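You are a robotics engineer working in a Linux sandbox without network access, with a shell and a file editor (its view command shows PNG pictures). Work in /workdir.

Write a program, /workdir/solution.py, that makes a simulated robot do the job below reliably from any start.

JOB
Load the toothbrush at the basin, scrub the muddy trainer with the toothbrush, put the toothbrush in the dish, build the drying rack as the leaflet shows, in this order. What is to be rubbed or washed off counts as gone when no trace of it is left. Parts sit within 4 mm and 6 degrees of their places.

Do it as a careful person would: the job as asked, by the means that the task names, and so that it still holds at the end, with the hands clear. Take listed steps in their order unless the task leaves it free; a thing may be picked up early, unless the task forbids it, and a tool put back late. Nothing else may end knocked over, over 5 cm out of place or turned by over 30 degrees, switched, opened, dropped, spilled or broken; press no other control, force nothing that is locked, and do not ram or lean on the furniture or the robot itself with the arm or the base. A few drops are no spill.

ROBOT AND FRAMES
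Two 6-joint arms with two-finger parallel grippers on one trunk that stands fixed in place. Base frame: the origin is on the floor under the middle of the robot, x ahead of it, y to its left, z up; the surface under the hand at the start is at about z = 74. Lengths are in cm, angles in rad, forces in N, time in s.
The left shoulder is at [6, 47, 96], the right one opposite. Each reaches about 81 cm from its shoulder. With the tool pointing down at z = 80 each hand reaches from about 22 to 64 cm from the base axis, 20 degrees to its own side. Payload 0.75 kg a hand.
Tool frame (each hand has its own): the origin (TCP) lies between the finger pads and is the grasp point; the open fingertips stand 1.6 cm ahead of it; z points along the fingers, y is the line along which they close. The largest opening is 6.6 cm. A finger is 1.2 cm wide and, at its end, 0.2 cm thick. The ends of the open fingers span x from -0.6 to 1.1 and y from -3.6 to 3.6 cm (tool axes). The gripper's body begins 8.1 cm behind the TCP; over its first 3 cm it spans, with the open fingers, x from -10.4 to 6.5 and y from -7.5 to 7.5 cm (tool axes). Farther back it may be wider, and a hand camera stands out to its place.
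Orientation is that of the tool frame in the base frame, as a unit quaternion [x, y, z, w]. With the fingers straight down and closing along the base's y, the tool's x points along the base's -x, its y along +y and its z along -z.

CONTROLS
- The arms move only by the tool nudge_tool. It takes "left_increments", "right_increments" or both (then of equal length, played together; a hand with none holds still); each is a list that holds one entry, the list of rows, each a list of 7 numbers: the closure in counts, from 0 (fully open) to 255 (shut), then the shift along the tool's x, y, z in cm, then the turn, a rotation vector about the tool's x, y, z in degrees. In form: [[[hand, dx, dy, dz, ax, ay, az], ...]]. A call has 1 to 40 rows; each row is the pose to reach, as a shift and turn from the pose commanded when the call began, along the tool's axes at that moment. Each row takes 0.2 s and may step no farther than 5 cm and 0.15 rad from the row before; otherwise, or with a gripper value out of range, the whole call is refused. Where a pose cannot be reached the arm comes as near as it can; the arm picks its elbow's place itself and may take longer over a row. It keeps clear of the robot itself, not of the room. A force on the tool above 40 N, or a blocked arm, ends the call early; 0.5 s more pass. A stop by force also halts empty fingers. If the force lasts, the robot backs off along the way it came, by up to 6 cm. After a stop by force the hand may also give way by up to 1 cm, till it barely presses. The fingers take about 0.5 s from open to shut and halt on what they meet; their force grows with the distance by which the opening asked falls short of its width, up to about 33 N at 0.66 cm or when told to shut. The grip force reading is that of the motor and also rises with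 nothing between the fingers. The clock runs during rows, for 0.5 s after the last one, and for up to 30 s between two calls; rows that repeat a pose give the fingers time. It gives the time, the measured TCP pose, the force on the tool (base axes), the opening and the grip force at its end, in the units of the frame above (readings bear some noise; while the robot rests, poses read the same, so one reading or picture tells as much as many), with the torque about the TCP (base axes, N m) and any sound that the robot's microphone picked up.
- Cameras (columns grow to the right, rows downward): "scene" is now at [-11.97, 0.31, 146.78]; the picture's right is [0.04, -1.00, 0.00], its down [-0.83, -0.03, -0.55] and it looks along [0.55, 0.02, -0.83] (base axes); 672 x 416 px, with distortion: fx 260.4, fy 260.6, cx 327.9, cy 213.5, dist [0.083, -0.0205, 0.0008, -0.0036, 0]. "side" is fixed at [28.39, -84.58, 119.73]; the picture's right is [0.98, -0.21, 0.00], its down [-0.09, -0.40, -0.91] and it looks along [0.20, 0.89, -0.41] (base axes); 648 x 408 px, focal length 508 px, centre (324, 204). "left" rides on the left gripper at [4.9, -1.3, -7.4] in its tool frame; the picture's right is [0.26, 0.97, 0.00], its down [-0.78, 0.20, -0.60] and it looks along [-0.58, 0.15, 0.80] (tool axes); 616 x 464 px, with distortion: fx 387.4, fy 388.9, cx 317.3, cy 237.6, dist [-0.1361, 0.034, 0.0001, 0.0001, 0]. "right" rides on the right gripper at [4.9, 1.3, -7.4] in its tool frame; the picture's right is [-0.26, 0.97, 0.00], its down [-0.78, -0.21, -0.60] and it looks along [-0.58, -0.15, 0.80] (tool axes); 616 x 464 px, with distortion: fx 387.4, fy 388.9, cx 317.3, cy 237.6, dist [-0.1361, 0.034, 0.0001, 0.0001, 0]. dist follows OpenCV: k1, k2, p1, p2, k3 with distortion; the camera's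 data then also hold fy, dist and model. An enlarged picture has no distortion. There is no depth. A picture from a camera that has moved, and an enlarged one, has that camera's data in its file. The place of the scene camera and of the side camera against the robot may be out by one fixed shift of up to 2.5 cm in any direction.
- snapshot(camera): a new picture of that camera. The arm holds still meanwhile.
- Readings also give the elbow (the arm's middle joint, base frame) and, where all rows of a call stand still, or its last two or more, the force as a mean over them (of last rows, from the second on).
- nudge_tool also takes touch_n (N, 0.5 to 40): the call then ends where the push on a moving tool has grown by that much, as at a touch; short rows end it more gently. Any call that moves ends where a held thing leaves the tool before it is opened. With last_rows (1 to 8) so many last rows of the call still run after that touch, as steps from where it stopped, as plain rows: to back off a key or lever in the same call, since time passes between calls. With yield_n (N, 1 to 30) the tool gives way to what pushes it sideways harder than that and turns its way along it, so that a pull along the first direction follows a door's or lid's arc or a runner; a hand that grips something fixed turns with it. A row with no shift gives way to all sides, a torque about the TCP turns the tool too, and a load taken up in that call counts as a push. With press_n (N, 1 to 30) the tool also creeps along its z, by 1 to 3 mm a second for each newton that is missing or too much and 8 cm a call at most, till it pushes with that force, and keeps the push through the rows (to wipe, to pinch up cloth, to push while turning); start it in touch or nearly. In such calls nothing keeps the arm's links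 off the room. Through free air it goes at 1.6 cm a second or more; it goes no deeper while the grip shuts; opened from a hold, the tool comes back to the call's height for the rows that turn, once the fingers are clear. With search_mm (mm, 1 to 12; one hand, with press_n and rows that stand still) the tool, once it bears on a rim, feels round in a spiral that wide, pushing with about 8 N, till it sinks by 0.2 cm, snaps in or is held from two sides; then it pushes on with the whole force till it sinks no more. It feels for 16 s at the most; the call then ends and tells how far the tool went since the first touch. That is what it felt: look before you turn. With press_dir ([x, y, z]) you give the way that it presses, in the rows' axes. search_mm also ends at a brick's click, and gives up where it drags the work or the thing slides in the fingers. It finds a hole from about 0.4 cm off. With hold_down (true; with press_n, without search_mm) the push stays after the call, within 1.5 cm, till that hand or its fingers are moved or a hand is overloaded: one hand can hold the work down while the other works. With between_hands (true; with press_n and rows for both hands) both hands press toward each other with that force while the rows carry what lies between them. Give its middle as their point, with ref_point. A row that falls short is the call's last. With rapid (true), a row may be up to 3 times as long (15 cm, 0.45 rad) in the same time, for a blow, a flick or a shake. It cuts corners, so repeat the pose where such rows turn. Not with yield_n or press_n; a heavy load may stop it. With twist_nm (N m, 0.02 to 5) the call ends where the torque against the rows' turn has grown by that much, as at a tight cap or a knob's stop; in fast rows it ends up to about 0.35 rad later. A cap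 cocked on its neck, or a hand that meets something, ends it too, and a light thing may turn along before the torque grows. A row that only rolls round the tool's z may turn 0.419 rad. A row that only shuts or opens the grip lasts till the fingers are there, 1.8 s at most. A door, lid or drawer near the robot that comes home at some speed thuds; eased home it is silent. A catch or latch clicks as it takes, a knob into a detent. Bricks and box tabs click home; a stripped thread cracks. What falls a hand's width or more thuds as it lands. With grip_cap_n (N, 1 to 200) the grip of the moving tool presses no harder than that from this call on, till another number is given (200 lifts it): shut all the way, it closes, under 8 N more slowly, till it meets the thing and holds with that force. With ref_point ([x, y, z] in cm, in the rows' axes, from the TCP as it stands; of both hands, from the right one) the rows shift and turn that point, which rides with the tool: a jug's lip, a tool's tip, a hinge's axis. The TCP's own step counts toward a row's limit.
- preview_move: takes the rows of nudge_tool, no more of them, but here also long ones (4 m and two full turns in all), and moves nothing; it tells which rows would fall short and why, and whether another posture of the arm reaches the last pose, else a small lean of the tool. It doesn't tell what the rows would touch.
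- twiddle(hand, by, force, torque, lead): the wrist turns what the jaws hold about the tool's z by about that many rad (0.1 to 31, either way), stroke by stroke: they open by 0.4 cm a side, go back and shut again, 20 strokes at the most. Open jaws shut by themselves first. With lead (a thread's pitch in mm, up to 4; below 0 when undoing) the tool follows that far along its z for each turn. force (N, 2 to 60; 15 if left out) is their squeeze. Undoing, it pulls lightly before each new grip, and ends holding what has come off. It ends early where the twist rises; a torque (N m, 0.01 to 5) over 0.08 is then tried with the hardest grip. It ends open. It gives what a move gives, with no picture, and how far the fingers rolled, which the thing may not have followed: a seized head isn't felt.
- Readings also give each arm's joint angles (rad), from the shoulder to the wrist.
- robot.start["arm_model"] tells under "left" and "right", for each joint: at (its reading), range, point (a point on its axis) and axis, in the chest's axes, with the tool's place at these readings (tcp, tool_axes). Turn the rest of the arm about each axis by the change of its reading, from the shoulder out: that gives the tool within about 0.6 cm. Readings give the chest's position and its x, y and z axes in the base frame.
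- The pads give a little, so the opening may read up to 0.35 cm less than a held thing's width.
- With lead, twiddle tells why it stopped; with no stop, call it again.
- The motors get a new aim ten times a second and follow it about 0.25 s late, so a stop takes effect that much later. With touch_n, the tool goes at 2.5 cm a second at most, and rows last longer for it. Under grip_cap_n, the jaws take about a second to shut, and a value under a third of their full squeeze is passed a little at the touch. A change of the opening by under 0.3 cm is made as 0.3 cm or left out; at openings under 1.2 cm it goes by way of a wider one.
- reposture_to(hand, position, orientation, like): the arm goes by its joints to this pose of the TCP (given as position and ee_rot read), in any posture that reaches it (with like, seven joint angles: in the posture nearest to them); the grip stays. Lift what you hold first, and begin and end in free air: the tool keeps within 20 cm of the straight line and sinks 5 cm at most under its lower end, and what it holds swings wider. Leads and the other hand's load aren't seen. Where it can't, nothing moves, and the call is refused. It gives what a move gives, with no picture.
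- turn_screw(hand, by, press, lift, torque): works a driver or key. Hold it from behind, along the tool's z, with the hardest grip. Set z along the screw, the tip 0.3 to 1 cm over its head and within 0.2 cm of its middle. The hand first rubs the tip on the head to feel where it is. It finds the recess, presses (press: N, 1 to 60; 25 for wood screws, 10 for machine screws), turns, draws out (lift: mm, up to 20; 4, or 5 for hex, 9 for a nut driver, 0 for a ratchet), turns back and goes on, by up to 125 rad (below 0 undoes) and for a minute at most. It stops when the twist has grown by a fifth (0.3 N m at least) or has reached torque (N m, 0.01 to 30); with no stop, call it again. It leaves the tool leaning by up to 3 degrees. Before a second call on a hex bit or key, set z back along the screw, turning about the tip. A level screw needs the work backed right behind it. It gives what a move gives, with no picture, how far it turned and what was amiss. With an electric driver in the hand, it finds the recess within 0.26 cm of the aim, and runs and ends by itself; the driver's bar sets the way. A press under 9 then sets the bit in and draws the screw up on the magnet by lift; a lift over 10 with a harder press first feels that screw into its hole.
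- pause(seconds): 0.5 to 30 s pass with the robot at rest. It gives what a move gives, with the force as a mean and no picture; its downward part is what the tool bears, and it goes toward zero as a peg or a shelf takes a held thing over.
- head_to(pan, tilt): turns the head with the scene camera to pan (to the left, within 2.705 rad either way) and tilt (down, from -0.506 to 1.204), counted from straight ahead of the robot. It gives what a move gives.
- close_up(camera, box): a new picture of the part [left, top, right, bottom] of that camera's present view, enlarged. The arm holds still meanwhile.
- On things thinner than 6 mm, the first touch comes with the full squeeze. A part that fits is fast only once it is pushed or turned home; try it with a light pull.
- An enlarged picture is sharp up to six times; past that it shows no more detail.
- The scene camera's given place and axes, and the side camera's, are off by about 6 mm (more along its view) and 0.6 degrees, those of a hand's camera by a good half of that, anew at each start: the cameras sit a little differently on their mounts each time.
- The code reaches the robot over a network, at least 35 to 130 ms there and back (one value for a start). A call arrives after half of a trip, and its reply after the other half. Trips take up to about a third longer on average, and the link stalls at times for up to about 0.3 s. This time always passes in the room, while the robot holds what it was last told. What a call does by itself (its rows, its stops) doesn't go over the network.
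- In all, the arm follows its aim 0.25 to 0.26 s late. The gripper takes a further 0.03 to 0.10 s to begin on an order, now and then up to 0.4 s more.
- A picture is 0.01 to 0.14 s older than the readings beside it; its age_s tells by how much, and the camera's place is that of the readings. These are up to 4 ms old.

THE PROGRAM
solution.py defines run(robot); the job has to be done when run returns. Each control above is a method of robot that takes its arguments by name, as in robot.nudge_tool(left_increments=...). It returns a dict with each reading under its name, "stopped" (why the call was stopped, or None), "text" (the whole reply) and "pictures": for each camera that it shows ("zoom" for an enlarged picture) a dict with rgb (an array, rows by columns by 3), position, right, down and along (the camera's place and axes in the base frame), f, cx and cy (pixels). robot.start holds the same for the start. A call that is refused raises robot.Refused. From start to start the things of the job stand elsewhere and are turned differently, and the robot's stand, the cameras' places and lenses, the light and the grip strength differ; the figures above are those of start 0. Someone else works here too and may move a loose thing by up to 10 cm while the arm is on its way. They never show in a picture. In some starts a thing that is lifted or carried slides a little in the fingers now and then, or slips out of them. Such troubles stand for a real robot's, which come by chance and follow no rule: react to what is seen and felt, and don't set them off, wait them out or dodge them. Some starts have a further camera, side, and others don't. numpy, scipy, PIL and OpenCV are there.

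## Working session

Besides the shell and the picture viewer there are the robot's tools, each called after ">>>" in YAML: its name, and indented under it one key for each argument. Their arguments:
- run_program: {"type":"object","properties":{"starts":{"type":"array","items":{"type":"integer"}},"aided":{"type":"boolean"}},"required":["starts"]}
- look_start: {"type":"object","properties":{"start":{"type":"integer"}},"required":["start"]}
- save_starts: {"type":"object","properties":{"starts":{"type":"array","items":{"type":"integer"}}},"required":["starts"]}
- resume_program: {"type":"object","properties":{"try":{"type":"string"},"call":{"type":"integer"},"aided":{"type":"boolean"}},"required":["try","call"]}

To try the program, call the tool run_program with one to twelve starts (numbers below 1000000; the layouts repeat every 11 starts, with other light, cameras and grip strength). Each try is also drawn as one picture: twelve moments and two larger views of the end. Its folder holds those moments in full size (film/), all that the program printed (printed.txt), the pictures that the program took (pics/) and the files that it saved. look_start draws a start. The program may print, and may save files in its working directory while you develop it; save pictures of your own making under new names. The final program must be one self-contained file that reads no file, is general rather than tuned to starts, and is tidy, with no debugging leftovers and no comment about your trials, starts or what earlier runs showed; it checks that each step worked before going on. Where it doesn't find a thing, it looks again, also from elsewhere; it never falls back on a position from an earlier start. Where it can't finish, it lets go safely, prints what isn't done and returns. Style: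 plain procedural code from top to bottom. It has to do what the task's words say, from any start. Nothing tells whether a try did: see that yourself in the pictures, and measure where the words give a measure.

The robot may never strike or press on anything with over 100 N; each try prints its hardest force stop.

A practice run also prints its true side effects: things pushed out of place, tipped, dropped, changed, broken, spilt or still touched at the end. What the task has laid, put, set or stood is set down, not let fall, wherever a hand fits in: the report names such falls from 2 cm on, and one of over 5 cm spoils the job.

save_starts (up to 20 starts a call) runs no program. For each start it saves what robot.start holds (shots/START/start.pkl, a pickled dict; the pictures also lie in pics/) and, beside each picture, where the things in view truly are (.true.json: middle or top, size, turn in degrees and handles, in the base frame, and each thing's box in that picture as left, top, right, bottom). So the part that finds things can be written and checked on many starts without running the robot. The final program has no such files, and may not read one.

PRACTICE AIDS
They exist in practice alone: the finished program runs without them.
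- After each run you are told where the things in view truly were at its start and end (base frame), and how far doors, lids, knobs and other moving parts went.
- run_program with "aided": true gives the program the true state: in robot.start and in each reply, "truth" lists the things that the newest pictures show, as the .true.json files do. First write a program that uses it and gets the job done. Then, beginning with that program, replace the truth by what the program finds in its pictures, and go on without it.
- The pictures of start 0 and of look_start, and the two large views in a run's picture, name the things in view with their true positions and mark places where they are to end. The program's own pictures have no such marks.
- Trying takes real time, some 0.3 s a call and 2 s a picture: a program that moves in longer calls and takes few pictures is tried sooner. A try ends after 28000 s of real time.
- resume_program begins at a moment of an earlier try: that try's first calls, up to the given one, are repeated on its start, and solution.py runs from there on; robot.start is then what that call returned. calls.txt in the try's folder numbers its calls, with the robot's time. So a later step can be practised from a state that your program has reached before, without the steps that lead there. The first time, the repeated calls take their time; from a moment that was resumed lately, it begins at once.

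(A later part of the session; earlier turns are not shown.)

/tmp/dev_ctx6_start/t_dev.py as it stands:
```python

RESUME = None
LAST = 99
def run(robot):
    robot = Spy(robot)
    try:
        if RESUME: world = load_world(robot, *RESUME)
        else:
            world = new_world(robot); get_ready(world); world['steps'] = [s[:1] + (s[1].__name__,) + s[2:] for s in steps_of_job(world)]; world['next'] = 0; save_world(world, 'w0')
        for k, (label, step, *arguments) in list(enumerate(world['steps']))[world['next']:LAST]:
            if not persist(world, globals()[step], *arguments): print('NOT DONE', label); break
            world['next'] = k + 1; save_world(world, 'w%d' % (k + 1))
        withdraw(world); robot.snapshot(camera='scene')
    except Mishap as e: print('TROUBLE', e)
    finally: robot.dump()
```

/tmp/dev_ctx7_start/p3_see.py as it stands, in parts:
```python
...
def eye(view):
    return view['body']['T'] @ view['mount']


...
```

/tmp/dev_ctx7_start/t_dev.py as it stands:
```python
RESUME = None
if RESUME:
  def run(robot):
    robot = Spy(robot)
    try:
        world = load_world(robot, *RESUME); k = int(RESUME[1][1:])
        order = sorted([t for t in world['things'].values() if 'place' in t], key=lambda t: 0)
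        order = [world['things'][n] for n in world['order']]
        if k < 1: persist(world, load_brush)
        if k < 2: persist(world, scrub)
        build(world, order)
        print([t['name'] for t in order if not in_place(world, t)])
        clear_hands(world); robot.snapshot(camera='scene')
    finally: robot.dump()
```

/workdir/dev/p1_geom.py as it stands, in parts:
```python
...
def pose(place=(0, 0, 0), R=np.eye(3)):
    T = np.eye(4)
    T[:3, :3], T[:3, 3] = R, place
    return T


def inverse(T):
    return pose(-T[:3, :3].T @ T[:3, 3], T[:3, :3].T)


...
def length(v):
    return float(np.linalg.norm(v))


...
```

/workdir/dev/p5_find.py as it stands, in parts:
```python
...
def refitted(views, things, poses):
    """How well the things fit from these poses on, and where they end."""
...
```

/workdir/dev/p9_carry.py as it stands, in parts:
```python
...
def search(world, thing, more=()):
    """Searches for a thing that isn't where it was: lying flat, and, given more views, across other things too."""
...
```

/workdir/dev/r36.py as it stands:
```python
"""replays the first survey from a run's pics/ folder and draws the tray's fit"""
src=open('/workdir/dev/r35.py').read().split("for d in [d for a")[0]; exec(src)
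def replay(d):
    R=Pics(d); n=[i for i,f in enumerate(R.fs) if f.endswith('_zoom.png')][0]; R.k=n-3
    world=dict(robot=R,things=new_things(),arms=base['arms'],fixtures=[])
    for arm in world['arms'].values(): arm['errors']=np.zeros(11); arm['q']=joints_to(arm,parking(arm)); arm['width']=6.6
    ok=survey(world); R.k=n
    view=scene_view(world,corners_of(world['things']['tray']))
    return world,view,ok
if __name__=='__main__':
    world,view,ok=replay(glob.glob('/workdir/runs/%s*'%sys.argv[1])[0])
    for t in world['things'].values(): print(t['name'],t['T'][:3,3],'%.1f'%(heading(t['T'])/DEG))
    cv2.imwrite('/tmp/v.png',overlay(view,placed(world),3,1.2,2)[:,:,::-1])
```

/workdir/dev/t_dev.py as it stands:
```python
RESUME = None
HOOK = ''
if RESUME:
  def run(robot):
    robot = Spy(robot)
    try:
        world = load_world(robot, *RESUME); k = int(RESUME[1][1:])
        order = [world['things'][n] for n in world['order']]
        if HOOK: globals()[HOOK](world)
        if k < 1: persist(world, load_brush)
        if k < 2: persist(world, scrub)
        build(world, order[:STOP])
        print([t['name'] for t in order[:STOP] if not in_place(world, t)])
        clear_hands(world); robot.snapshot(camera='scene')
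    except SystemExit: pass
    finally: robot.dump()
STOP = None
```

```bash
cd /workdir/dev && cat p9_carry.py
```

```text
# ---------------------------------------------------------------- keeping track of the things

LOOSE, FALLEN = np.r_[[0.4] * 3, [3 * DEG] * 3], np.r_[[1.5] * 3, [8 * DEG] * 3]


def spread_of(thing):
    """How a thing may differ from where it is thought to be: flat on its support, unless that is in doubt."""
    return ON_TABLE / 2 if thing['flat'] else LOOSE


def with_others(world, thing):
    return [thing] + [other for other in known(world) if other is not thing]


def measure(world, thing, spread, more=(), anew=False):
    """Fits the thing to an enlarged picture of the scene and any more views. Tells whether it is there.

    Where it is found anew, it has to fit well. A frame that stands is seen edge on, and fits less.
    """
    things, before, views = with_others(world, thing), thing['T'], [scene_view(world, corners_of(thing)), *more]
    if anew and thing['kind'] != 'tray':
        roughly(views, things, thing, np.diag(2 * spread ** 2 + 1e-8))
    result = fit(views, things, [(thing, spread)], (6, 4, 3, 3) if thing['kind'] == 'tray' else (20, 14, 8, 5, 3, 3))
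    note('measure', thing['name'], gap(before, thing['T']) * U, result['share'][0], int(result['seen'][0]), versus(world, thing, views, things))
    least = 0.7 if anew else 0.45 if thing['kind'] == 'frame' and before[2, 2] > 0.9 else 0.55
    there = result['share'][0] > least and result['seen'][0] > 250
    if not there:
        thing['T'] = before
    return there


def sightings(world, thing, view, lifts):
    """Poses in which the thing's colours are seen in the view, lying higher than usual by each of the lifts.

    Gives each with how well it fits and how far it is over what would bear it.
    """
    plan, top, found = plan_view(view, world['span']), heights(world, [thing, world.get('leaflet')], 0), []
    maps = likeness(plan)
    strike_out(plan, maps, with_others(world, thing)[1:] + world['fixtures'], True)
    highest = 0.6 * (eye(view)[2, 3] - TABLE) - corners_of(thing, thing['lying'])[:, 2].max()
    for lift in [lift for lift in lifts if lift < highest]:
        left = {tint: plane.copy() for tint, plane in maps.items()}
        for _ in range(3):
            score, T = spot(plan, left, dict(thing, lying=raised(thing['lying'], lift)))
            if score < 0.15:
                break
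            found.append((score, T, above(top, apply(T, thing['skin']))))
            strike_out(plan, left, [dict(thing, T=T)])
    return found


def surroundings(thing, reach):
    """Points over the table, up to so far from where the thing was last; from the middle if it has never been seen."""
    x, y = (45, 0) if thing['T'] is None else corners_of(thing).mean(0)[:2]
    return box(np.clip(x + np.linspace(-reach, reach, 7), 20, 80), y + np.linspace(-reach, reach, 7), [TABLE + 3])


def search(world, thing, more=()):
    """Searches for a thing that isn't where it was: lying flat, and, given more views, across other things too."""
    before, table = thing['T'], dict(insole=[-1.6], brush=[-1.3]).get(thing['kind'], [])
    views = [world['view'], scene_view(world, surroundings(thing, 22)), *more]
    for flat in (True, False)[:1 + bool(more)]:
        found = [(score, T) for view in views
                 for score, T, over in sightings(world, thing, view, [0] + table if flat else (1.5, 5, 9, 16))
                 if (-0.9 < over < 0.6 if flat else -6 < over < 3)]
        for score, thing['T'] in sorted(found, key=lambda pair: -pair[0])[:5]:
            note('search', thing['name'], flat, score, thing['T'][:3, 3])
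            if thing['kind'] == 'tray':
                seat_tray([scene_view(world, corners_of(thing))], thing)
            if measure(world, thing, ON_TABLE if flat else FALLEN, more, True):
                thing.update(flat=flat, lost=False, searches=0)
                return
    thing.update(T=before, lost=True)


def look_around(world, marks):
    """Views of these points from the hands' cameras."""
    views = []
    for arm in world['arms'].values():
        for T in lookouts(world, arm, marks, 2):
            travel(world, arm, T, 4.0)
            views.append(hand_view(world, arm))
            localise(world, arm, views[-1])
        park(world, arm)
    return views


def review(world):
    """With the arms parked, measures anew the tray and whatever looks other than before. Searches for what has gone."""
    view, things = scene_view(world), placed(world)
    change = np.abs(cv2.GaussianBlur(view['image'] - world['view']['image'], (0, 0), 1)).max(-1) * view['valid']
    owners = paint(view, things)[0] // len(TINTS)
    world['view'] = view
    changed = [thing for number, thing in enumerate(things)
               if thing['lost'] or thing['kind'] == 'tray' or (change[owners == number] > 0.08).sum() > 8]
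    for thing in sorted(changed, key=lambda thing: not thing['lost']):
        thing['lost'] = not measure(world, thing, spread_of(thing))
    for thing in changed:
        if thing['lost']:
            search(world, thing)


def at_hand(world, name):
    """The thing of that name; if it is lost, it is first searched for from elsewhere."""
    thing = world['things'][name]
    if thing['lost']:
        thing['searches'] += 1
        more = look_around(world, surroundings(thing, 12 * thing['searches']))
        thing['lost'] = thing['T'] is None or not measure(world, thing, spread_of(thing), more)
        if thing['lost']:
            search(world, thing, more)
    if thing['lost']:
        raise Mishap('the %s is not found' % name)
    return thing


# ---------------------------------------------------------------- taking and leaving

# How far a thing may shift in the fingers (cm) and turn there (degrees), in its own axes.
IN_HAND = dict(brush=(.25, .1, .25, .5, 9, 2), rail=(.25, .25, .25, 7, .5, 7), frame=(.25, .25, .25, 7, 7, 7),
               insole=(.25, .2, .25, 4, 7, 3), trainer=(0, 0, 0, 0, 0, 0))
SQUEEZE = dict(insole=8)


def play(arm):
    """The covariance of the held thing's pose."""
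    T, spread = arm['held']['T'], IN_HAND[arm['held']['kind']] * np.r_[[1] * 3, [DEG] * 3]
    A = np.kron(np.eye(2), T[:3, :3])
    A[:3, 3:] = np.cross(T[:3, :3].T, T[:3, 3] - tool(arm)[:3, 3]).T
    return A @ np.diag(spread ** 2) @ A.T


def look(world, arm, thing):
    """Fits the hand and the thing to the hand's picture and an enlarged one of the scene.

    Where that fits badly, the thing is sought more widely, and may be aslant; that has to fit clearly better.
    """
    held = thing is arm['held']
    views = [hand_view(world, arm), scene_view(world, corners_of(thing))]
    body, before, things, trials = views[0]['body'], thing['T'], with_others(world, thing), []
    pinched = held and thing['kind'] == 'trainer'
    unsure = np.hypot(doubt(arm, arm['q']), np.r_[[0.1] * 3, [0.2 * DEG] * 3])
    for wide in (False, True):
        spread = play(arm) if held else np.diag((FALLEN / 2 if wide else spread_of(thing)) ** 2)
        if wide:
            roughly(views, things, thing, 4 * spread)
        result = fit(views, things, [(body, unsure), (thing, spread)], (20, 16, 12, 8, 5, 3, 3), things[pinched:])
        note('look', thing['name'], 'hand', gap(tool(arm), body['T']) * U, 'thing', gap(before, thing['T']) * U, result['share'][0], int(result['seen'][0]), versus(world, thing, views, things))
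        share = 1 if pinched else result['share'][0] * (result['seen'][0] > 100) - 0.15 * wide
        trials.append((share, wide, thing['T'], dict(q=arm['q'], T=body['T'], cover=result['cover'][:6, :6])))
        thing['T'], body['T'] = before, tool(arm)
        if share > 0.8:
            break
    share, wide, T, seen_from = max(trials, key=lambda trial: trial[0])
    thing['lost'] = share < 0.55
    if thing['lost']:
        raise Mishap("the %s isn't seen where it should be" % thing['name'])
    arm['looks'].append(seen_from)
    calibrate(arm)
    thing['T'] = tool(arm) @ inverse(arm['grasp']) if pinched else T
    thing['flat'] &= held or not wide
    if held:
        arm['grasp'] = inverse(thing['T']) @ tool(arm)


def pick(world, arm, thing, grasp):
    """Takes the thing and lifts it a little."""
    goal, arm['opening'], world['trying'] = thing['T'] @ grasp['G'], grasp['opening'], (thing, grasp)
    hover = corners_of(thing)[:, 2].max() + 1.5 - apply(goal, finger_points(grasp['opening']))[:, 2].min()
    travel(world, arm, within_reach(arm, backed(goal, hover)))
    look(world, arm, thing)
    if length(gap(goal, thing['T'] @ grasp['G'])[:3]) > 1.2:
        raise Mishap('the %s has been moved' % thing['name'])
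    goal = raised(thing['T'] @ grasp['G'], -grasp['sink'])
    glide(world, arm, backed(goal, hover - 1))
    glide(world, arm, goal, 1.0)
    settle(world, arm, goal, 0.12)
    note('at grasp', gap(tool(arm), goal) * U)
    if length(gap(tool(arm), goal)[:3]) > 0.35:
        raise Mishap("the fingers don't get round the %s" % thing['name'])
    set_jaws(world, arm, 0, grip_cap_n=SQUEEZE.get(thing['kind'], 200))
    note('width', arm['width'], gap(tool(arm), goal) * U)
    if not 0.4 * grasp['width'] < arm['width'] < grasp['width'] + 0.5:
        set_jaws(world, arm, grasp['opening'])
        thing['lost'] = True
        raise Mishap('the fingers have missed the %s' % thing['name'])
    arm.update(held=thing, held_width=arm['width'], grasp=inverse(thing['T']) @ tool(arm), chosen=grasp,
               source=thing['T'], target=thing['T'])
    thing.update(thing['hanging'])
    lift = 3 if thing['kind'] == 'insole' else 2
    if thing['kind'] == 'frame':
        squaring = np.cross(grasp['G'][:3, 1], np.rint(grasp['G'][:3, 1]))
        arm['grasp'] = pose(grasp['place'], turn(0.7 * squaring)) @ pose(-grasp['place']) @ arm['grasp']
        lift += 10 * length(squaring)
    glide(world, arm, raised(tool(arm), lift), 0.7, False)
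    if thing['kind'] != 'trainer':
        look(world, arm, thing)


def let_go(world, arm, T):
    """Opens the fingers on the thing that rests at T, and draws them off it."""
    release(arm)['T'] = T
    set_jaws(world, arm, arm['chosen']['opening'])
    glide(world, arm, backed(tool(arm), 6), 1.0, False)


def leaving(arm, goal):
    """The tool's pose for the held thing at the goal. Out of reach, the support turns it back to how it was taken."""
    T = goal @ arm['grasp']
    as_taken = pose(T[:3, 3], (goal @ arm['chosen']['G'])[:3, :3])
    return T if ease(arm, T) > min(0.25, ease(arm, as_taken) - 0.08) else as_taken


def put(world, arm, goal, blind=False):
    """Sets the held thing down at the goal. If it has slid in the fingers and lands early, it is pressed no further."""
    thing, arm['target'] = arm['held'], goal
    low = (corners_of(thing, goal) - corners_of(thing, leaving(arm, goal) @ inverse(arm['grasp'])))[:, 2].max()
    travel(world, arm, within_reach(arm, raised(leaving(arm, goal), 3 + low)), 2.0)
    try:
        look(world, arm, thing)
    except Mishap:
        if not blind:
            raise
    T = leaving(arm, goal)
    glide(world, arm, raised(T, 1.0), 1.0)
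    if settle(world, arm, raised(T, 0.5), 0.08):
        glide(world, arm, raised(T, -0.15), 0.5, False)
        if tool(arm)[2, 3] > T[2, 3] + 0.3:
            glide(world, arm, raised(T, -0.15), 0.5, False)
    note('down', gap(thing['T'], goal) * U, low)
    let_go(world, arm, goal)


def fit_in(world, arm, goal, depth):
    """Lowers the held part into sockets or forks of that depth; where it catches, lifts it and aims anew."""
    thing, tray, arm['target'] = arm['held'], world['things']['tray'], goal
    seat = inverse(tray['T']) @ goal
    travel(world, arm, within_reach(arm, raised(goal @ arm['grasp'], depth + 2.5)), 2.0)
    for x, y in ((0, 0), (0, 0), (0, 0.15), (0, -0.15), (0.15, 0), (-0.15, 0), (0, 0.3), (0, -0.3)):
        look(world, arm, thing)
        goal = tray['T'] @ pose([x, y, 0]) @ seat
        settle(world, arm, raised(goal @ arm['grasp'], depth + 0.4), 0.15)
        look(world, arm, thing)
        settle(world, arm, raised(goal @ arm['grasp'], depth + 0.35), 0.04)
        note('over', gap(goal, thing['T']) * U)
        glide(world, arm, raised(goal @ arm['grasp'], depth - 0.75), 0.4, False)
        look(world, arm, thing)
        sunk = (corners_of(thing) - corners_of(thing, goal))[:, 2]
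        note('entered', gap(goal, thing['T']) * U, sunk.max())
        if sunk.max() < depth - 0.3:
            glide(world, arm, raised(tool(arm), -sunk.mean() - 0.2), 0.5, False)
            note('down', gap(goal, thing['T']) * U)
            let_go(world, arm, tray['T'] @ seat)
            return
        glide(world, arm, raised(tool(arm), 1.8), 0.5, False)
    raise Mishap("the %s doesn't go in" % thing['name'])


def set_down_here(world, arm):
    thing = arm['held']
    if thing:
        drop = above(heights(world, [thing]), apply(tool(arm), load_points(arm)))
        glide(world, arm, raised(tool(arm), -drop), 0.5, False)
        let_go(world, arm, thing['T'])


def park(world, arm):
    if not arm['parked']:
        travel(world, arm, parking(arm), 4.0)
        swing_to(world, arm, joints_to(arm, parking(arm)))
        arm['parked'] = True


def withdraw(world):
    """Sets down what is held where it came from, and parks the arms."""
    for arm in world['arms'].values():
        if arm['held']:
            put(world, arm, arm['source'], True)
        park(world, arm)
```

```bash
cd /workdir/dev && cat pb_job.py; cat r35.py; sed -n '/^def tray_shape/,/^def /p' *.py; ls
```

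```text
# ---------------------------------------------------------------- the job

DEPTHS = dict(frame=2.4, rail=1.3)
MIDDLES = dict(frame=(0, 0, 8.25), insole=(-4.85, 0, 0))
# The kinds of part that keep a thing from being taken out again.
COVERED_BY = dict(brush=(), trainer=('rail',), frame=('rail',), rail=('insole',), insole=())


def in_order(world):
    """The things to be placed, in the order of the task and the leaflet, each given its place on the tray."""
    things = world['things']
    frames = sorted((things['frame1'], things['frame2']), key=lambda frame: frame['T'][1, 3])
    rails = sorted((things['rail1'], things['rail2']), key=lambda rail: -rail['T'][1, 3])
    parts = [things['right trainer'], things['left trainer'], *frames, *rails, things['left insole'], things['right insole']]
    places = ((0.12, -5.6, 0.86), (0.12, 5.6, 0.86), (0, -13.2, 0.4), (0, 13.2, 0.4), (6, 0, 16.2), (-6, 0, 16.2),
              (-0.08, 5.6, 16.8), (-0.08, -5.6, 16.8))
    for part, place in zip(parts, places):
        part['place'] = pose(place)
    return [things['toothbrush']] + parts


def goals_of(world, thing):
    """The poses that are alike at the thing's place."""
    if thing['kind'] == 'brush':
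        return dish_poses(world)
    T = world['things']['tray']['T'] @ thing['place']
    return [T, T @ pose(R=rz(np.pi))] if thing['kind'] in DEPTHS else [T]


def misplaced(world, thing):
    """How far the thing is from its place, in cm; fifteen degrees count as one. The dish leaves more room."""
    marks = np.array([[0, 0, 0], MIDDLES.get(thing['kind'], (0, 0, 0))])
    return min(max(np.linalg.norm(apply(thing['T'], marks) - apply(goal, marks), axis=1).max(),
                   length(gap(thing['T'], goal)[3:]) / DEG / 15)
               for goal in goals_of(world, thing)) / (5 if thing['kind'] == 'brush' else 1)


def in_place(world, thing, within=0.4):
    return not thing['lost'] and misplaced(world, thing) < within


def bring(world, thing):
    """Moves the thing once: to its place or to a stopover. Tells whether it was well in its place already."""
    at_hand(world, thing['name'])
    at_hand(world, 'dish' if thing['kind'] == 'brush' else 'tray')
    goals, off = goals_of(world, thing), misplaced(world, thing)
    note('==', thing['name'], 'off by', off, thing['lost'], gap(goals[0], thing['T']) * U)
    if off < (0.3 if thing['kind'] in DEPTHS else min(0.2 + 0.02 * thing['moves'], 0.34)):
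        return True
    arm, grasp, T = next_move(world, thing, goals)
    note(arm['hand'], grasp['G'][:3, 3], grasp['G'][:3, 2], T[:3, 3], grasp['drift'] * U)
    final = any(T is goal for goal in goals)
    if final and thing.pop('left by', None) is grasp and off < 0.7:
        grasp['drift'] += 0.4 * gap(T, thing['T']) * (1, 1, 0, 0, 0, 1)
    thing['moves'] += 1
    pick(world, arm, thing, grasp)
    if final and thing['kind'] in DEPTHS:
        fit_in(world, arm, T, DEPTHS[thing['kind']])
    else:
        put(world, arm, moved(T, -final * grasp['drift']))
        thing['left by'] = grasp if final else None
    thing['flat'] = True
    return False


def blame(world):
    """A grasp that has failed before and fails again is chosen less readily, and so are those like it."""
    if 'trying' in world:
        thing, tried = world.pop('trying')
        for grasp in thing['grasps']:
            step = gap(tried['G'], grasp['G'])
            if length(step[:3]) < 1.5 and length(step[3:]) < 18 * DEG:
                grasp['cost'] += 0.5 * grasp['failed']
                grasp['failed'] = True


def persist(world, step, *arguments):
    """Tries a step till it tells that it is done."""
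    for _ in range(12):
        try:
            withdraw(world)
            review(world)
            world.pop('trying', None)
            if step(world, *arguments):
                return True
        except world['troubles'] as trouble:
            print('Trying again:', trouble)
            note('MISHAP', trouble, '' if isinstance(trouble, Mishap) else 'UNEXPECTED ' + __import__('traceback').format_exc())
            blame(world)
    return False


def build(world, order):
    """Places the things one by one, and puts right what has been disturbed while it can still be reached."""
    for count, thing in enumerate(order):
        if not persist(world, bring, thing) and not in_place(world, thing):
            return
        for earlier in order[:count]:
            covered = any(other['kind'] in COVERED_BY[earlier['kind']] for other in order[:count + 1])
            if not covered and not in_place(world, earlier, 0.3):
                persist(world, bring, earlier)
        save_world(world, 'w%d' % (count + 3))


def clear_hands(world):
    """Leaves the hands empty and away from the things. What can't be taken back is set down where it is."""
    for _ in range(4):
        try:
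            withdraw(world)
            return
        except world['troubles']:
            for arm in world['arms'].values():
                with contextlib.suppress(*world['troubles']):
                    set_down_here(world, arm)


def do_job(world, undone):
    """Does the steps in their order, and strikes each off the list of those undone."""
    get_ready(world)
    order = in_order(world)
    save_world(world, 'w0')
    for step in (load_brush, scrub):
        if not persist(world, step):
            return
        del undone[0]
        save_world(world, 'w%d' % (4 - len(undone)))
    build(world, order)
    undone[:] = ['placing the ' + thing['name'] for thing in order if not in_place(world, thing)]


def run(robot):
    robot = Spy(robot)
    world = new_world(robot)
    undone = ['loading the toothbrush', 'scrubbing the trainer', 'putting the toothbrush in the dish', 'building the rack']
    try:
        do_job(world, undone)
    except world['troubles'] as trouble:
        print('Giving up:', trouble)
    finally:
        clear_hands(world)
        robot.snapshot(camera='scene'); robot.dump()
    print('Not done: ' + ', '.join(undone) if undone else 'All done.')
"""replays the first survey from a run's pics/ folder"""
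exec(open('/workdir/dev/replay.py').read())
from PIL import Image
import os,re
class Pics:
    class Refused(Exception): pass
    def __init__(s,d):
        s.fs=[f for f in sorted(glob.glob(d+'/pics/*.png')) if not os.path.basename(f).startswith('000')]; s.k=0
        s.fs=[f for f in s.fs if f.endswith(('_scene.png','_zoom.png'))]
    def get(s,kind):
        f=s.fs[s.k]; s.k+=1; assert f.endswith(kind+'.png'),(f,kind)
        p=json.load(open(f[:-3]+'json')); p['rgb']=np.array(Image.open(f).convert('RGB')); return dict(pictures={kind:p})
    def snapshot(s,camera): return s.get('scene')
    def close_up(s,camera,box): return s.get('zoom')
base=pickle.load(open('/workdir/runs/043_start78/w0.pkl','rb'))
for d in [d for a in sys.argv[1:] for d in sorted(glob.glob('/workdir/runs/%s*'%a))]:
    N=[]; note=lambda *a:N.append(a)
    R=Pics(d); 
    # skip pictures that came with the parking moves
    n=[i for i,f in enumerate(R.fs) if f.endswith('_zoom.png')][0]; R.k=n-3
    world=dict(robot=R,things=new_things(),arms=base['arms'],fixtures=[])
    for arm in world['arms'].values(): arm['errors']=np.zeros(11); arm['q']=joints_to(arm,parking(arm)); arm['width']=6.6
    t=time.time(); ok=survey(world)
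    m=[float(a[1].mean()) for a in N if a[0]=='refit'][:8]
    sh=[a[1] for a in N if a[0]=='survey'][0]
    th=world['things']; y=lambda n: th[n]['T'][1,3]
    print(d[14:],ok,'first tr %+.2f in %+.2f | second tr %.2f/%.2f in %.2f/%.2f'%(m[0]-m[1],m[2]-m[3],*m[4:8]),'min share %.2f'%sh.min(),'order',y('left trainer')>y('right trainer'),y('left insole')>y('right insole'),'%.0fs'%(time.time()-t),flush=True)
def tray_shape():
    shape = [(-4, GREY, np.r_[rounded(14.7, 14.7, 1.4, 0), rounded(15, 15, 1.6, 1.6)]),
             (-2, GREY, box((-12.5, 12.5), (-.2, .2), (.3, 1.6))), (-1, LIT, box((-12.46, 12.46), (-.19, .19), [1.92]))]
    shape += [(-3, LIT, box((x - .27, x + .27), (-11.15, 11.15), [.82])) for x in range(-12, 13, 2)]
    for place in box((-6, 6), (-13.2, 13.2), [0]):
        shape.append((0.05, GREY, box((-1.1, 1.1), (-.95, .95), (.3, 2.8)) + place))
        for k in (-1, 1):
            shape += [(0, LIT, box((-1.03, 1.03), (k * .63, k * .94), [2.76]) + place),
                      (0, LIT, box((k * .73, k * 1.03), (-.94, .94), [2.76]) + place)]
    return shape


def frame_shape():
def tray_shape(t):
    rw, rl, rh, dw, dl, dh, ox, oy, ix, iy, sh, pitch = t
    s = [(-4, PLAIN, np.r_[rounded(14.7, 14.7, 1.4, 0), rounded(15, 15, 1.6, 1.6)])]
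    s += [(-3, LIT, box((x * pitch - rw, x * pitch + rw), (-rl, rl), [rh])) for x in np.arange(-6, 7)]
    s += [(-2, PLAIN, box((-12.5, 12.5), (-.2, .2), (.3, 1.6))), (-1, LIT, box((-dl, dl), (-dw, dw), [dh]))]
    for x in (-6, 6):
        for y in (-13.2, 13.2):
            s.append((-2, PLAIN, box((-1.1, 1.1), (-.95, .95), (.3, 2.8)) + (x, y, 0)))
            for k in (-1, 1):
                s += [(-1, LIT, box((-ox, ox), (k * iy, k * oy), [sh]) + (x, y, 0)), (-1, LIT, box((k * ix, k * ox), (-oy, oy), [sh]) + (x, y, 0))]
    return s
def frame_shape(t):
an_move.py
armfit.py
armfit2.py
armfit3.py
ba1.py
ba2.py
build.sh
calls.py
cam.py
colstat.py
crops.py
crops2.py
d_aid.py
dv.py
dv2.py
ed.py
errs.pkl
final.py
fing.py
fric.py
kin.py
lay.py
lays.pkl
leaf.py
leaf_rect.png
leafchk.py
look_163.jpg
look_164.jpg
look_165.jpg
look_166.jpg
mix.py
moves.py
mudmap.py
n.sh
p1_geom.py
p2_shapes.py
p3_see.py
p4_arm.py
p5_find.py
p6_plan.py
p7_ready.py
p8_grasp.py
p9_carry.py
pa_wash.py
pb_job.py
r1.py
r10.py
r11.py
r12.py
r13.py
r14.py
r15.py
r16.py
r17.py
r18.py
r19.py
r2.py
r20.py
r21.py
r22.py
r23.py
r24.py
r25.py
r26.py
r27.py
r28.py
r29.py
r3.py
r30.py
r31.py
r32.py
r33.py
r34.py
r35.py
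r36.py
r4.py
r5.py
r6.py
r7.py
r8.py
r9.py
redump.py
replay.py
res.sh
rests.py
score.py
scrubs.sh
shapes_dev.py
sim.py
t_dev.py
t_hooks.py
t_look.py
t_move.py
t_plan.py
t_plan2.py
t_ready.py
t_spot.py
theta.pkl
toes.py
toes2.py
uscore.py
v1.py
```

```bash
cd /workdir/dev && cat p3_see.py | sed -n '/^def edges_of\|^def fit/,$p' | head -150; cat replay.py; ls ../runs/045_start86* ; ls ../runs | wc -l
```

```text
def fit(views, things, free, spans=(12, 8, 5, 3, 3), only=None):
    """Moves the free bodies, each given with the spread or covariance of its pose, till the outlines fit the pictures.

    Gives, for each thing, the length of outline in view (pixels) and the share of it that fits, and the covariance.
    """
    bodies = [body for body, _ in free]
    start = [body['T'].copy() for body in bodies]
    prior = np.zeros((6 * len(free),) * 2)
    for k, (_, spread) in enumerate(free):
        cover = np.diag(spread ** 2) if spread.ndim == 1 else spread
        prior[6 * k:6 * k + 6, 6 * k:6 * k + 6] = np.linalg.inv(cover + 1e-10 * np.eye(6))
    slot = {id(body): 6 * k for k, body in enumerate(bodies)}
    used = np.array([only is None or any(thing is one for one in only) for thing in things])
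    normal_matrix = prior
    for span in spans:
        seen, good, terms = np.zeros((len(things), len(TINTS))), np.zeros((len(things), len(TINTS))), []
        for view in views:
            points = outline(view, things)
            if points is None:
                continue
            offset, found = find_borders(view, points, span)
            np.add.at(seen, (points['number'], points['tint']), points['weight'])
            np.add.at(good, (points['number'], points['tint']), points['weight'] * (found & (np.abs(offset) < 1.8)))
            found &= used[points['number']]
            points = {key: value[found] for key, value in points.items()}
            terms.append((view, points, points['pixel'] + (offset[found] * points['stride'])[:, None] * points['normal']))
        for _ in range(3 if free else 0):
            normal_matrix = prior
            pull = prior @ np.concatenate([gap(body['T'], T) for body, T in zip(bodies, start)])
            for view, points, target in terms:
                miss, rows, depth = border_terms(view, things, points, target, slot)
                noise = np.hypot(0.6, np.where(points['tint'] == CLOTH, 0.08, 0.02) * view['f'][0] / depth)
                doubtful = miss / np.maximum(0.3 * span * points['stride'], noise)
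                trust = points['weight'] / 40 / noise ** 2 / (1 + doubtful ** 2) ** (1 if span > 9 else 2)
                normal_matrix = normal_matrix + (rows.T * trust) @ rows
                pull = pull + rows.T @ (trust * miss)
            step = np.linalg.solve(normal_matrix, pull)
            for k, body in enumerate(bodies):
                body['T'] = moved(body['T'], step[6 * k:6 * k + 6])
    share = np.minimum(good.sum(1) / (seen.sum(1) + 1), ((good + 20) / (seen + 20)).min(1) + 0.15)
    return dict(seen=seen.sum(1), share=share, cover=np.linalg.inv(normal_matrix) if free else None)


def border_terms(view, things, points, target, slot):
    """Each border point's miss in pixels, and how the bodies' steps change it."""
    poses = np.array([thing['T'] for thing in things])[points['number']]
    place = np.einsum('nij,nj->ni', poses[:, :3, :3], points['own']) + poses[:, :3, 3]
    camera = eye(view)
    local = apply(inverse(camera), place)
    flat, depth = local[:, :2] / local[:, 2:], local[:, 2]
    miss = ((target - flat * view['f'] - view['centre']) * points['normal']).sum(1)
    scaled = points['normal'] * view['f'] / depth[:, None]
    way = np.c_[scaled, -(scaled * flat).sum(1)] @ camera[:3, :3].T
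    rows = np.zeros((len(place), 6 * len(slot)))
    for k, thing in enumerate(things):
        if id(thing) in slot:
            mine, at = points['number'] == k, slot[id(thing)]
            rows[mine, at:at + 6] += np.c_[way[mine], np.cross(place[mine] - thing['T'][:3, 3], way[mine])]
    if id(view['body']) in slot:
        at = slot[id(view['body'])]
        rows[:, at:at + 6] -= np.c_[way, np.cross(place - view['body']['T'][:3, 3], way)]
    return miss, rows, depth
exec(open('/workdir/dev/dv2.py').read())
class Replay:
    class Refused(Exception): pass
    def __init__(s, run):
        s.log0 = pickle.load(open('/workdir/runs/%s/log.pkl' % run, 'rb')); s.start = s.log0[0][2]; s.k = 0; s.log=[0]
    def __getattr__(s, n):
        def g(**k):
            s.k += 1; s.log.append(0)
            name, kw, r = s.log0[s.k]
            assert name == n, (s.k, name, n)
            return r
        return g
def note(*a): print(' '.join(('%.2f' % x if isinstance(x, float) else str(x)) for x in a))
def truth_of(reply, name):
    key={'right trainer':'muddy trainer','left trainer':'washed trainer','left insole':'left washed insole','right insole':'right washed insole'}.get(name, 'side frame' if 'frame' in name else 'cross rail' if 'rail' in name else name)
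    return [t for t in reply.get('truth',[]) if t['name']==key and 'centre' in t]
def centre_of(thing):
    c={'trainer':(0,0,5.3),'frame':(0,0,8.25),'insole':(-4.85,.3*thing['side'],.2),'brush':(0,0,0)}.get(thing['kind'],(0,0,0))
    return apply(thing['T'],c)
FORMS={}
def relook(run,n,log=None):
    world,hand,name,a,k,at=pickle.load(open('/workdir/runs/%s/look_%03d.pkl'%(run,n),'rb'))
    R=Replay.__new__(Replay); R.log0=log or pickle.load(open('/workdir/runs/%s/log.pkl'%run,'rb')); R.k=at; R.log=[0]*(at+1); R.offline_look=1
    world['robot']=R; fresh=new_things()
    for m,t in world['things'].items():
        if m not in FORMS: FORMS[m]=fresh[m]; prepare(FORMS[m])
        for key in ('hanging','resting','grasps'): t[key]=FORMS[m][key]
        t.update(t['hanging' if any(a['held'] is t for a in world['arms'].values()) else 'resting'])
    return world,world['arms'][hand],world['things'][name],a,k
def against_truth(world,thing):
    R=world['robot']; c=centre_of(thing)
    ts=truth_of(R.log0[R.k][2],thing['name'])+truth_of(R.log0[R.k-1][2],thing['name']); tr=truth_of(R.log0[R.k][2],'rack tray')+truth_of(R.start if 'start' in R.__dict__ else R.log0[0][2],'rack tray')
    if not ts: return 'no truth'
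    g=np.r_[world['things']['tray']['T'][:2,3]-tr[0]['centre'][:2],0] if tr else 0
    t=min(ts,key=lambda t:length(c-t['centre']))
    return 'err %s yaw %.1f/%s tilt %.1f/%s'%(c-g-t['centre'],heading(thing['T'])/DEG,t.get('yaw'),np.arccos(thing['T'][2,2])/DEG,t.get('tilt'))
calls.txt
film
film.png
pics
printed.txt
solution.py
146
```

```bash
cd /workdir/dev && cat > r37.py <<'EOF'
"""how the tray's fit depends on the y it starts from"""
src=open('/workdir/dev/r36.py').read().split("if __name__")[0]; exec(src)
note=lambda *a:None
for d in [d for a in sys.argv[1:] for d in sorted(glob.glob('/workdir/runs/%s*'%a))]:
    world,view,ok=replay(d); tray=world['things']['tray']; out=[]
    t=time.time()
    for y in (-1.5,-1,-.5,0,.5,1,1.5):
        s,(T,)=refitted([view],[tray],[tray['T']@pose([0,y,0])])
        out.append('%+.2f:%.2f'%((inverse(tray['T'])@T)[1,3],s))
    print(d[14:],ok,' '.join(out),'%.1fs'%(time.time()-t),'px/cm %.1f'%(view['f'][0]/length(eye(view)[:3,3]-tray['T'][:3,3])),flush=True)
EOF
python3 r37.py 045 044
```

```text
045_start100 True -1.58:0.83 -1.01:0.87 -0.00:1.00 -0.00:1.00 -0.00:1.00 +0.73:0.88 +1.58:0.84 0.2s px/cm 13.8
045_start101 True -1.57:0.85 -0.99:0.88 +0.00:1.00 +0.00:1.00 -0.00:1.00 +1.00:0.87 +1.58:0.85 0.2s px/cm 14.3
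045_start102 True -1.57:0.85 -0.96:0.89 -0.00:1.00 -0.00:1.00 -0.00:1.00 +1.00:0.88 +1.59:0.85 0.2s px/cm 14.0
045_start103 True -1.58:0.85 -1.01:0.88 +0.00:1.00 +0.00:1.00 +0.00:1.00 +1.01:0.87 +1.61:0.85 0.2s px/cm 12.4
045_start104 True -1.58:0.83 -1.00:0.86 -0.00:1.00 -0.00:1.00 -0.00:1.00 +0.91:0.87 +1.59:0.83 0.2s px/cm 13.5
045_start105 True -1.57:0.84 -0.97:0.87 -0.00:1.00 -0.00:1.00 -0.00:1.00 +1.03:0.87 +1.58:0.84 0.2s px/cm 13.3
045_start106 True -1.59:0.86 -1.01:0.87 +0.00:1.00 +0.00:1.00 +0.00:1.00 +0.74:0.88 +1.59:0.85 0.2s px/cm 12.1
045_start86 True -1.58:0.89 -0.58:1.00 -0.58:1.00 -0.58:1.00 +0.43:0.88 +1.01:0.86 +1.53:0.84 0.2s px/cm 14.3
045_start96 True -1.56:0.85 -1.01:0.88 +0.00:1.00 +0.00:1.00 +0.00:1.00 +1.01:0.88 +1.59:0.85 0.2s px/cm 12.7
045_start97 True -1.57:0.83 -1.00:0.86 +0.00:1.00 +0.00:1.00 +0.00:1.00 +0.70:0.89 +1.59:0.84 0.2s px/cm 12.3
045_start98 True -1.58:0.86 -0.97:0.89 -0.00:1.00 -0.00:1.00 -0.00:1.00 +0.84:0.88 +1.59:0.87 0.2s px/cm 13.8
045_start99 True -1.57:0.85 -0.99:0.88 +0.00:1.00 +0.00:1.00 +0.00:1.00 +1.03:0.87 +1.60:0.85 0.2s px/cm 12.1
044_start85 True -1.58:0.86 -0.99:0.88 +0.00:1.00 +0.00:1.00 +0.00:1.00 +1.00:0.88 +1.60:0.86 0.2s px/cm 12.8
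044_start86 True -1.58:0.89 -0.58:1.00 -0.58:1.00 -0.58:1.00 +0.43:0.88 +1.01:0.86 +1.52:0.83 0.2s px/cm 14.3
044_start87 True -1.58:0.85 -0.99:0.89 -0.00:1.00 -0.00:1.00 -0.00:1.00 +0.79:0.88 +1.59:0.86 0.2s px/cm 12.5
044_start88 True -1.57:0.87 -0.95:0.89 -0.00:1.00 -0.00:1.00 -0.00:1.00 +1.05:0.88 +1.59:0.86 0.2s px/cm 12.2
044_start89 True -1.57:0.87 -1.01:0.90 +0.00:1.00 +0.00:1.00 +0.00:1.00 +0.99:0.89 +1.58:0.87 0.2s px/cm 13.4
044_start90 True -1.58:0.84 -0.99:0.87 -0.00:1.00 -0.00:1.00 -0.00:1.00 +0.72:0.87 +1.59:0.84 0.2s px/cm 15.0
044_start91 True -1.57:0.87 -1.02:0.89 -0.00:1.00 -0.00:1.00 -0.00:1.00 +1.01:0.88 +1.59:0.86 0.2s px/cm 13.8
044_start92 True -1.57:0.83 -0.98:0.88 -0.00:1.00 -0.00:1.00 -0.00:1.00 +1.03:0.87 +1.59:0.84 0.2s px/cm 13.6
044_start93 True -1.58:0.83 -0.91:0.86 -0.00:1.00 -0.00:1.00 -0.00:1.00 +0.93:0.87 +1.58:0.83 0.2s px/cm 13.9
044_start94 True -1.58:0.85 -1.00:0.88 +0.00:1.00 +0.00:1.00 +0.00:1.00 +1.01:0.88 +1.59:0.85 0.2s px/cm 12.5
044_start95 True -1.59:0.85 -1.00:0.88 -0.00:1.00 -0.00:1.00 -0.00:1.00 +0.99:0.88 +1.59:0.85 0.2s px/cm 13.5
```

```bash
cd /workdir/runs && for r in 036 038 039 040 041 042 043; do for d in ${r}_*; do n=$(grep -c "measure tray" $d/printed.txt); if [ "$n" -gt 0 ]; then echo -n "$d: "; grep "measure tray" $d/printed.txt | sed 's/.*\] *\([0-9.]*\) \([0-9]*\) .*/\1/' | tr '\n' ' ' | cut -c1-200; echo; fi; done; done | head -50; grep -h "measure tray" 04[23]*/printed.txt | head -5; grep -l "search tray" */printed.txt
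```

```text
(no output)
```

```bash
cd /workdir/runs && grep -h "measure tray" */printed.txt | wc -l; python3 - <<'EOF'
import glob,re,numpy as np
for d in sorted(glob.glob('/workdir/runs/0[2-4]*')):
    try: L=[l for l in open(d+'/printed.txt') if 'measure tray' in l]
    except Exception: continue
    rows=[]
    for l in L:
        m=re.search(r'measure tray \[([^\]]*)\] ([0-9.]+) ([0-9]+)',l)
        if m: rows.append([*map(float,m[1].split()),float(m[2]),float(m[3])])
    if rows:
        r=np.array(rows); print(d[14:],len(r),'max shift %.2f'%np.hypot(r[:,0],r[:,1]).max(),'share min %.2f med %.2f'%(r[:,6].min(),np.median(r[:,6])),'seen min %d'%r[:,7].min())
EOF
```

```text
0
```

```bash
cd /workdir/runs && ls | tr '\n' ' ' | cut -c1-3000; echo; ls 043_start78; head -c 1500 043_start78/printed.txt; grep -n "def note" -A12 ../dev/t_hooks.py ../dev/t_dev.py | head -40; cat ../dev/n.sh
```

```text
002_start0 003_start0 004_start0 005_start0 006_start0 007_start0 007_start6 007_start7 008_start7 009_start7 010_start0 010_start5 010_start8 011_start0 012_start0 013_start0 014_start0 015_start0 016_start0 017_start0 018_start0 019_start0 020_start0 021_start0 022_start0 023_start0 024_start0 025_start1 025_start2 025_start3 025_start4 026_start10 026_start11 026_start4 026_start5 026_start6 026_start7 026_start8 026_start9 027_start12 027_start13 027_start14 027_start15 027_start16 027_start17 027_start18 027_start19 027_start20 027_start21 027_start22 027_start23 028_start13 029_start23 030_start19 031_start19 032_start19 033_start24 033_start25 034_start26 034_start27 034_start28 034_start29 034_start30 034_start31 034_start32 034_start33 034_start34 034_start35 034_start36 034_start37 035_start29 036_start38 036_start39 036_start40 036_start41 036_start42 036_start43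 036_start44 036_start45 036_start46 036_start47 036_start48 036_start49 037_start39 038_start50 038_start51 038_start52 038_start53 038_start54 038_start55 038_start56 038_start57 038_start58 038_start59 038_start60 038_start61 039_start62 039_start63 039_start64 039_start65 039_start66 039_start67 039_start68 039_start69 039_start70 039_start71 039_start72 039_start73 040_start73 041_start63 042_start74 042_start75 042_start76 042_start77 042_start78 042_start79 042_start80 042_start81 042_start82 042_start83 042_start84 043_start78 043_start81 044_start85 044_start86 044_start87 044_start88 044_start89 044_start90 044_start91 044_start92 044_start93 044_start94 044_start95 045_start100 045_start101 045_start102 045_start103 045_start104 045_start105 045_start106 045_start86 045_start96 045_start97 045_start98 045_start99 

calls.txt
film
film.png
log.pkl
look_045.jpg
look_048.jpg
look_048.pkl
look_055.jpg
look_055.pkl
look_058.jpg
look_058.pkl
look_060.jpg
look_060.pkl
look_065.jpg
look_065.pkl
look_070.jpg
look_070.pkl
look_084.jpg
look_085.jpg
look_089.jpg
look_089.pkl
look_095.jpg
look_095.pkl
look_098.jpg
look_098.pkl
look_100.jpg
look_100.pkl
look_107.jpg
look_107.pkl
look_109.jpg
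look_109.pkl
look_116.jpg
look_116.pkl
look_118.jpg
look_118.pkl
look_125.jpg
look_125.pkl
look_127.jpg
look_127.pkl
look_134.jpg
look_134.pkl
look_136.jpg
look_136.pkl
look_140.jpg
look_140.pkl
look_154.jpg
look_155.jpg
look_156.jpg
look_157.jpg
look_159.jpg
look_162.jpg
look_162.pkl
look_169.jpg
look_169.pkl
look_185.jpg
look_186.jpg
look_187.jpg
look_190.jpg
look_190.pkl
look_197.jpg
look_197.pkl
look_212.jpg
look_213.jpg
look_216.jpg
look_216.pkl
look_224.jpg
look_224.pkl
look_233.jpg
look_234.jpg
look_236.jpg
look_239.jpg
look_239.pkl
look_246.jpg
look_246.pkl
look_256.jpg
look_257.jpg
look_258.jpg
look_259.jpg
look_262.jpg
look_262.pkl
look_272.jpg
look_272.pkl
look_281.jpg
look_282.jpg
look_284.jpg
look_287.jpg
look_287.pkl
look_294.jpg
look_294.pkl
look_298.jpg
look_298.pkl
look_303.jpg
look_303.pkl
look_314.jpg
look_314.pkl
look_321.jpg
look_322.jpg
look_323.jpg
look_324.jpg
look_326.jpg
look_329.jpg
look_329.pkl
look_336.jpg
look_336.pkl
look_339.jpg
look_339.pkl
look_350.jpg
look_351.jpg
look_354.jpg
look_354.pkl
look_360.jpg
look_360.pkl
look_363.jpg
look_363.pkl
look_366.jpg
look_366.pkl
look_377.jpg
look_377.pkl
look_384.jpg
look_385.jpg
look_387.jpg
look_390.jpg
look_390.pkl
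look_396.jpg
look_396.pkl
look_399.jpg
look_399.pkl
look_402.jpg
look_402.pkl
look_413.jpg
look_413.pkl
look_420.jpg
look_421.jpg
look_422.jpg
look_423.jpg
look_424.jpg
look_425.jpg
look_427.jpg
look_430.jpg
look_430.pkl
look_437.jpg
look_437.pkl
look_440.jpg
look_440.pkl
look_443.jpg
look_443.pkl
look_454.jpg
look_454.pkl
look_461.jpg
look_462.jpg
look_463.jpg
look_464.jpg
look_465.jpg
look_466.jpg
look_468.jpg
look_471.jpg
look_471.pkl
look_477.jpg
look_477.pkl
look_480.jpg
look_480.pkl
look_492.jpg
look_493.jpg
look_494.jpg
look_495.jpg
look_496.jpg
look_497.jpg
look_500.jpg
look_500.pkl
look_509.jpg
look_509.pkl
look_512.jpg
look_512.pkl
look_521.jpg
look_522.jpg
look_523.jpg
look_524.jpg
look_525.jpg
look_526.jpg
look_528.jpg
look_531.jpg
look_531.pkl
look_538.jpg
look_538.pkl
look_541.jpg
look_541.pkl
look_552.jpg
look_553.jpg
look_554.jpg
look_555.jpg
look_556.jpg
look_557.jpg
mud_086.png
mud_101.png
mud_110.png
mud_119.png
mud_128.png
mud_137.png
notes.txt
pics
printed.txt
solution.py
w0.pkl
w1.pkl
w10.pkl
w11.pkl
w2.pkl
w3.pkl
w4.pkl
w5.pkl
w6.pkl
w7.pkl
w8.pkl
w9.pkl
All done.
#!/bin/bash
# notes of a run, shortened
cd /workdir/runs/$1*${2:+_start$2}; grep -v Warn printed.txt; cat notes.txt | sed 's/hand \[[^]]*\]//; s/  */ /g' | grep -v ' localise\| refit' | cut -c1-170
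```

```bash
cd /workdir/runs && python3 - <<'EOF'
import glob,re,numpy as np
for d in sorted(glob.glob('/workdir/runs/0[2-4]*')):
    try: L=[l for l in open(d+'/notes.txt') if 'measure tray' in l]
    except Exception: continue
    rows=[]
    for l in L:
        m=re.search(r'measure tray \[([^\]]*)\] ([0-9.]+) ([0-9]+)',l)
        if m: rows.append([*map(float,m[1].split()),float(m[2]),float(m[3])])
    if rows and d[14:17]>='034':
        r=np.array(rows); print(d[14:],len(r),'max shift %.2f'%np.hypot(r[:,0],r[:,1]).max(),'share min %.2f med %.2f last %.2f'%(r[:,6].min(),np.median(r[:,6]),r[-1,6]),'seen min %d'%r[:,7].min())
EOF
grep -h " search " */notes.txt | awk '{print $3,$4}' | sed 's/ False//; s/ True//' | sort | uniq -c
```

```text
034_start26 9 max shift 0.01 share min 0.63 med 0.89 last 0.92 seen min 2445
034_start27 10 max shift 0.17 share min 0.64 med 0.91 last 0.91 seen min 2505
034_start28 10 max shift 0.15 share min 0.66 med 0.92 last 0.93 seen min 2360
034_start29 8 max shift 0.00 share min 0.63 med 0.89 last 0.92 seen min 2318
034_start30 9 max shift 0.01 share min 0.67 med 0.91 last 0.93 seen min 2351
034_start31 12 max shift 0.05 share min 0.63 med 0.85 last 0.93 seen min 2563
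034_start32 9 max shift 0.00 share min 0.64 med 0.92 last 0.92 seen min 2709
034_start33 10 max shift 0.10 share min 0.63 med 0.88 last 0.91 seen min 1710
034_start34 9 max shift 0.01 share min 0.66 med 0.91 last 0.92 seen min 2316
034_start35 10 max shift 0.00 share min 0.61 med 0.91 last 0.92 seen min 2460
034_start36 11 max shift 0.03 share min 0.62 med 0.91 last 0.91 seen min 2318
034_start37 9 max shift 0.09 share min 0.67 med 0.91 last 0.92 seen min 2214
036_start38 9 max shift 0.02 share min 0.59 med 0.90 last 0.90 seen min 2099
036_start40 8 max shift 0.10 share min 0.63 med 0.93 last 0.94 seen min 2408
036_start41 9 max shift 0.08 share min 0.61 med 0.92 last 0.93 seen min 2411
036_start42 13 max shift 0.14 share min 0.66 med 0.84 last 0.89 seen min 2613
036_start43 9 max shift 0.22 share min 0.64 med 0.91 last 0.88 seen min 2386
036_start44 10 max shift 0.04 share min 0.63 med 0.89 last 0.94 seen min 1759
036_start45 11 max shift 0.09 share min 0.64 med 0.91 last 0.93 seen min 2539
036_start46 10 max shift 0.07 share min 0.65 med 0.91 last 0.92 seen min 2501
036_start47 11 max shift 0.03 share min 0.67 med 0.93 last 0.94 seen min 2230
036_start48 10 max shift 0.09 share min 0.65 med 0.91 last 0.93 seen min 2463
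036_start49 9 max shift 0.09 share min 0.62 med 0.91 last 0.89 seen min 2366
037_start39 6 max shift 0.01 share min 0.65 med 0.99 last 0.65 seen min 6433
038_start50 22 max shift 0.04 share min 0.63 med 0.94 last 0.93 seen min 2292
038_start51 25 max shift 0.13 share min 0.62 med 0.94 last 0.92 seen min 2540
038_start52 23 max shift 0.00 share min 0.63 med 0.94 last 0.93 seen min 2471
038_start53 21 max shift 0.01 share min 0.64 med 0.96 last 0.92 seen min 2504
038_start54 25 max shift 0.05 share min 0.65 med 0.96 last 0.91 seen min 2520
038_start55 24 max shift 0.03 share min 0.62 med 0.94 last 0.92 seen min 1800
038_start56 21 max shift 0.01 share min 0.64 med 0.96 last 0.92 seen min 2711
038_start57 24 max shift 0.03 share min 0.64 med 0.94 last 0.92 seen min 2478
038_start58 25 max shift 0.05 share min 0.60 med 0.94 last 0.92 seen min 2512
038_start59 27 max shift 0.13 share min 0.64 med 0.95 last 0.92 seen min 2602
038_start60 25 max shift 0.12 share min 0.63 med 0.95 last 0.88 seen min 2004
038_start61 22 max shift 0.01 share min 0.67 med 0.94 last 0.92 seen min 2455
039_start62 22 max shift 0.01 share min 0.63 med 0.95 last 0.89 seen min 2155
039_start63 22 max shift 0.03 share min 0.63 med 0.95 last 0.94 seen min 2506
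039_start64 24 max shift 0.04 share min 0.63 med 0.96 last 0.92 seen min 2550
039_start65 25 max shift 0.16 share min 0.65 med 0.95 last 0.90 seen min 2594
039_start66 23 max shift 0.02 share min 0.65 med 0.94 last 0.92 seen min 1806
039_start67 23 max shift 0.05 share min 0.65 med 0.95 last 0.91 seen min 2507
039_start68 24 max shift 0.04 share min 0.66 med 0.94 last 0.93 seen min 2169
039_start69 24 max shift 0.12 share min 0.61 med 0.94 last 0.91 seen min 2414
039_start70 26 max shift 0.01 share min 0.68 med 0.95 last 0.92 seen min 2190
039_start71 27 max shift 0.03 share min 0.62 med 0.95 last 0.90 seen min 2051
039_start72 23 max shift 0.01 share min 0.65 med 0.94 last 0.93 seen min 2369
039_start73 24 max shift 0.07 share min 0.63 med 0.94 last 0.94 seen min 2471
040_start73 4 max shift 0.08 share min 0.76 med 0.89 last 0.77 seen min 8909
041_start63 6 max shift 0.00 share min 1.00 med 1.00 last 1.00 seen min 9185
042_start74 24 max shift 0.06 share min 0.62 med 0.92 last 0.91 seen min 2236
042_start75 26 max shift 0.15 share min 0.63 med 0.94 last 0.93 seen min 2641
042_start76 24 max shift 0.19 share min 0.63 med 0.97 last 0.91 seen min 2785
042_start77 25 max shift 0.04 share min 0.62 med 0.94 last 0.91 seen min 1840
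042_start78 22 max shift 0.05 share min 0.63 med 0.97 last 0.97 seen min 3122
042_start79 24 max shift 0.01 share min 0.63 med 0.96 last 0.93 seen min 2508
042_start80 24 max shift 0.06 share min 0.65 med 0.95 last 0.93 seen min 2568
042_start81 30 max shift 0.04 share min 0.62 med 0.95 last 0.94 seen min 2568
042_start82 23 max shift 0.10 share min 0.61 med 0.95 last 0.89 seen min 2382
042_start83 25 max shift 0.08 share min 0.65 med 0.96 last 0.95 seen min 2666
042_start84 22 max shift 0.16 share min 0.63 med 0.96 last 0.92 seen min 2369
043_start78 24 max shift 0.05 share min 0.93 med 0.96 last 0.95 seen min 2186
043_start81 25 max shift 0.01 share min 0.94 med 0.95 last 0.94 seen min 2514
      3 frame1
      5 frame2
      1 frame2 0.85
      2 frame2 0.87
     10 left insole
      4 left trainer
      5 rail1
      1 rail1 0.48
      3 rail2
      8 rail2 0.24
      3 rail2 0.25
      1 rail2 0.46
      1 rail2 0.53
     12 right trainer
     12 toothbrush
      1 tray 0.86
```

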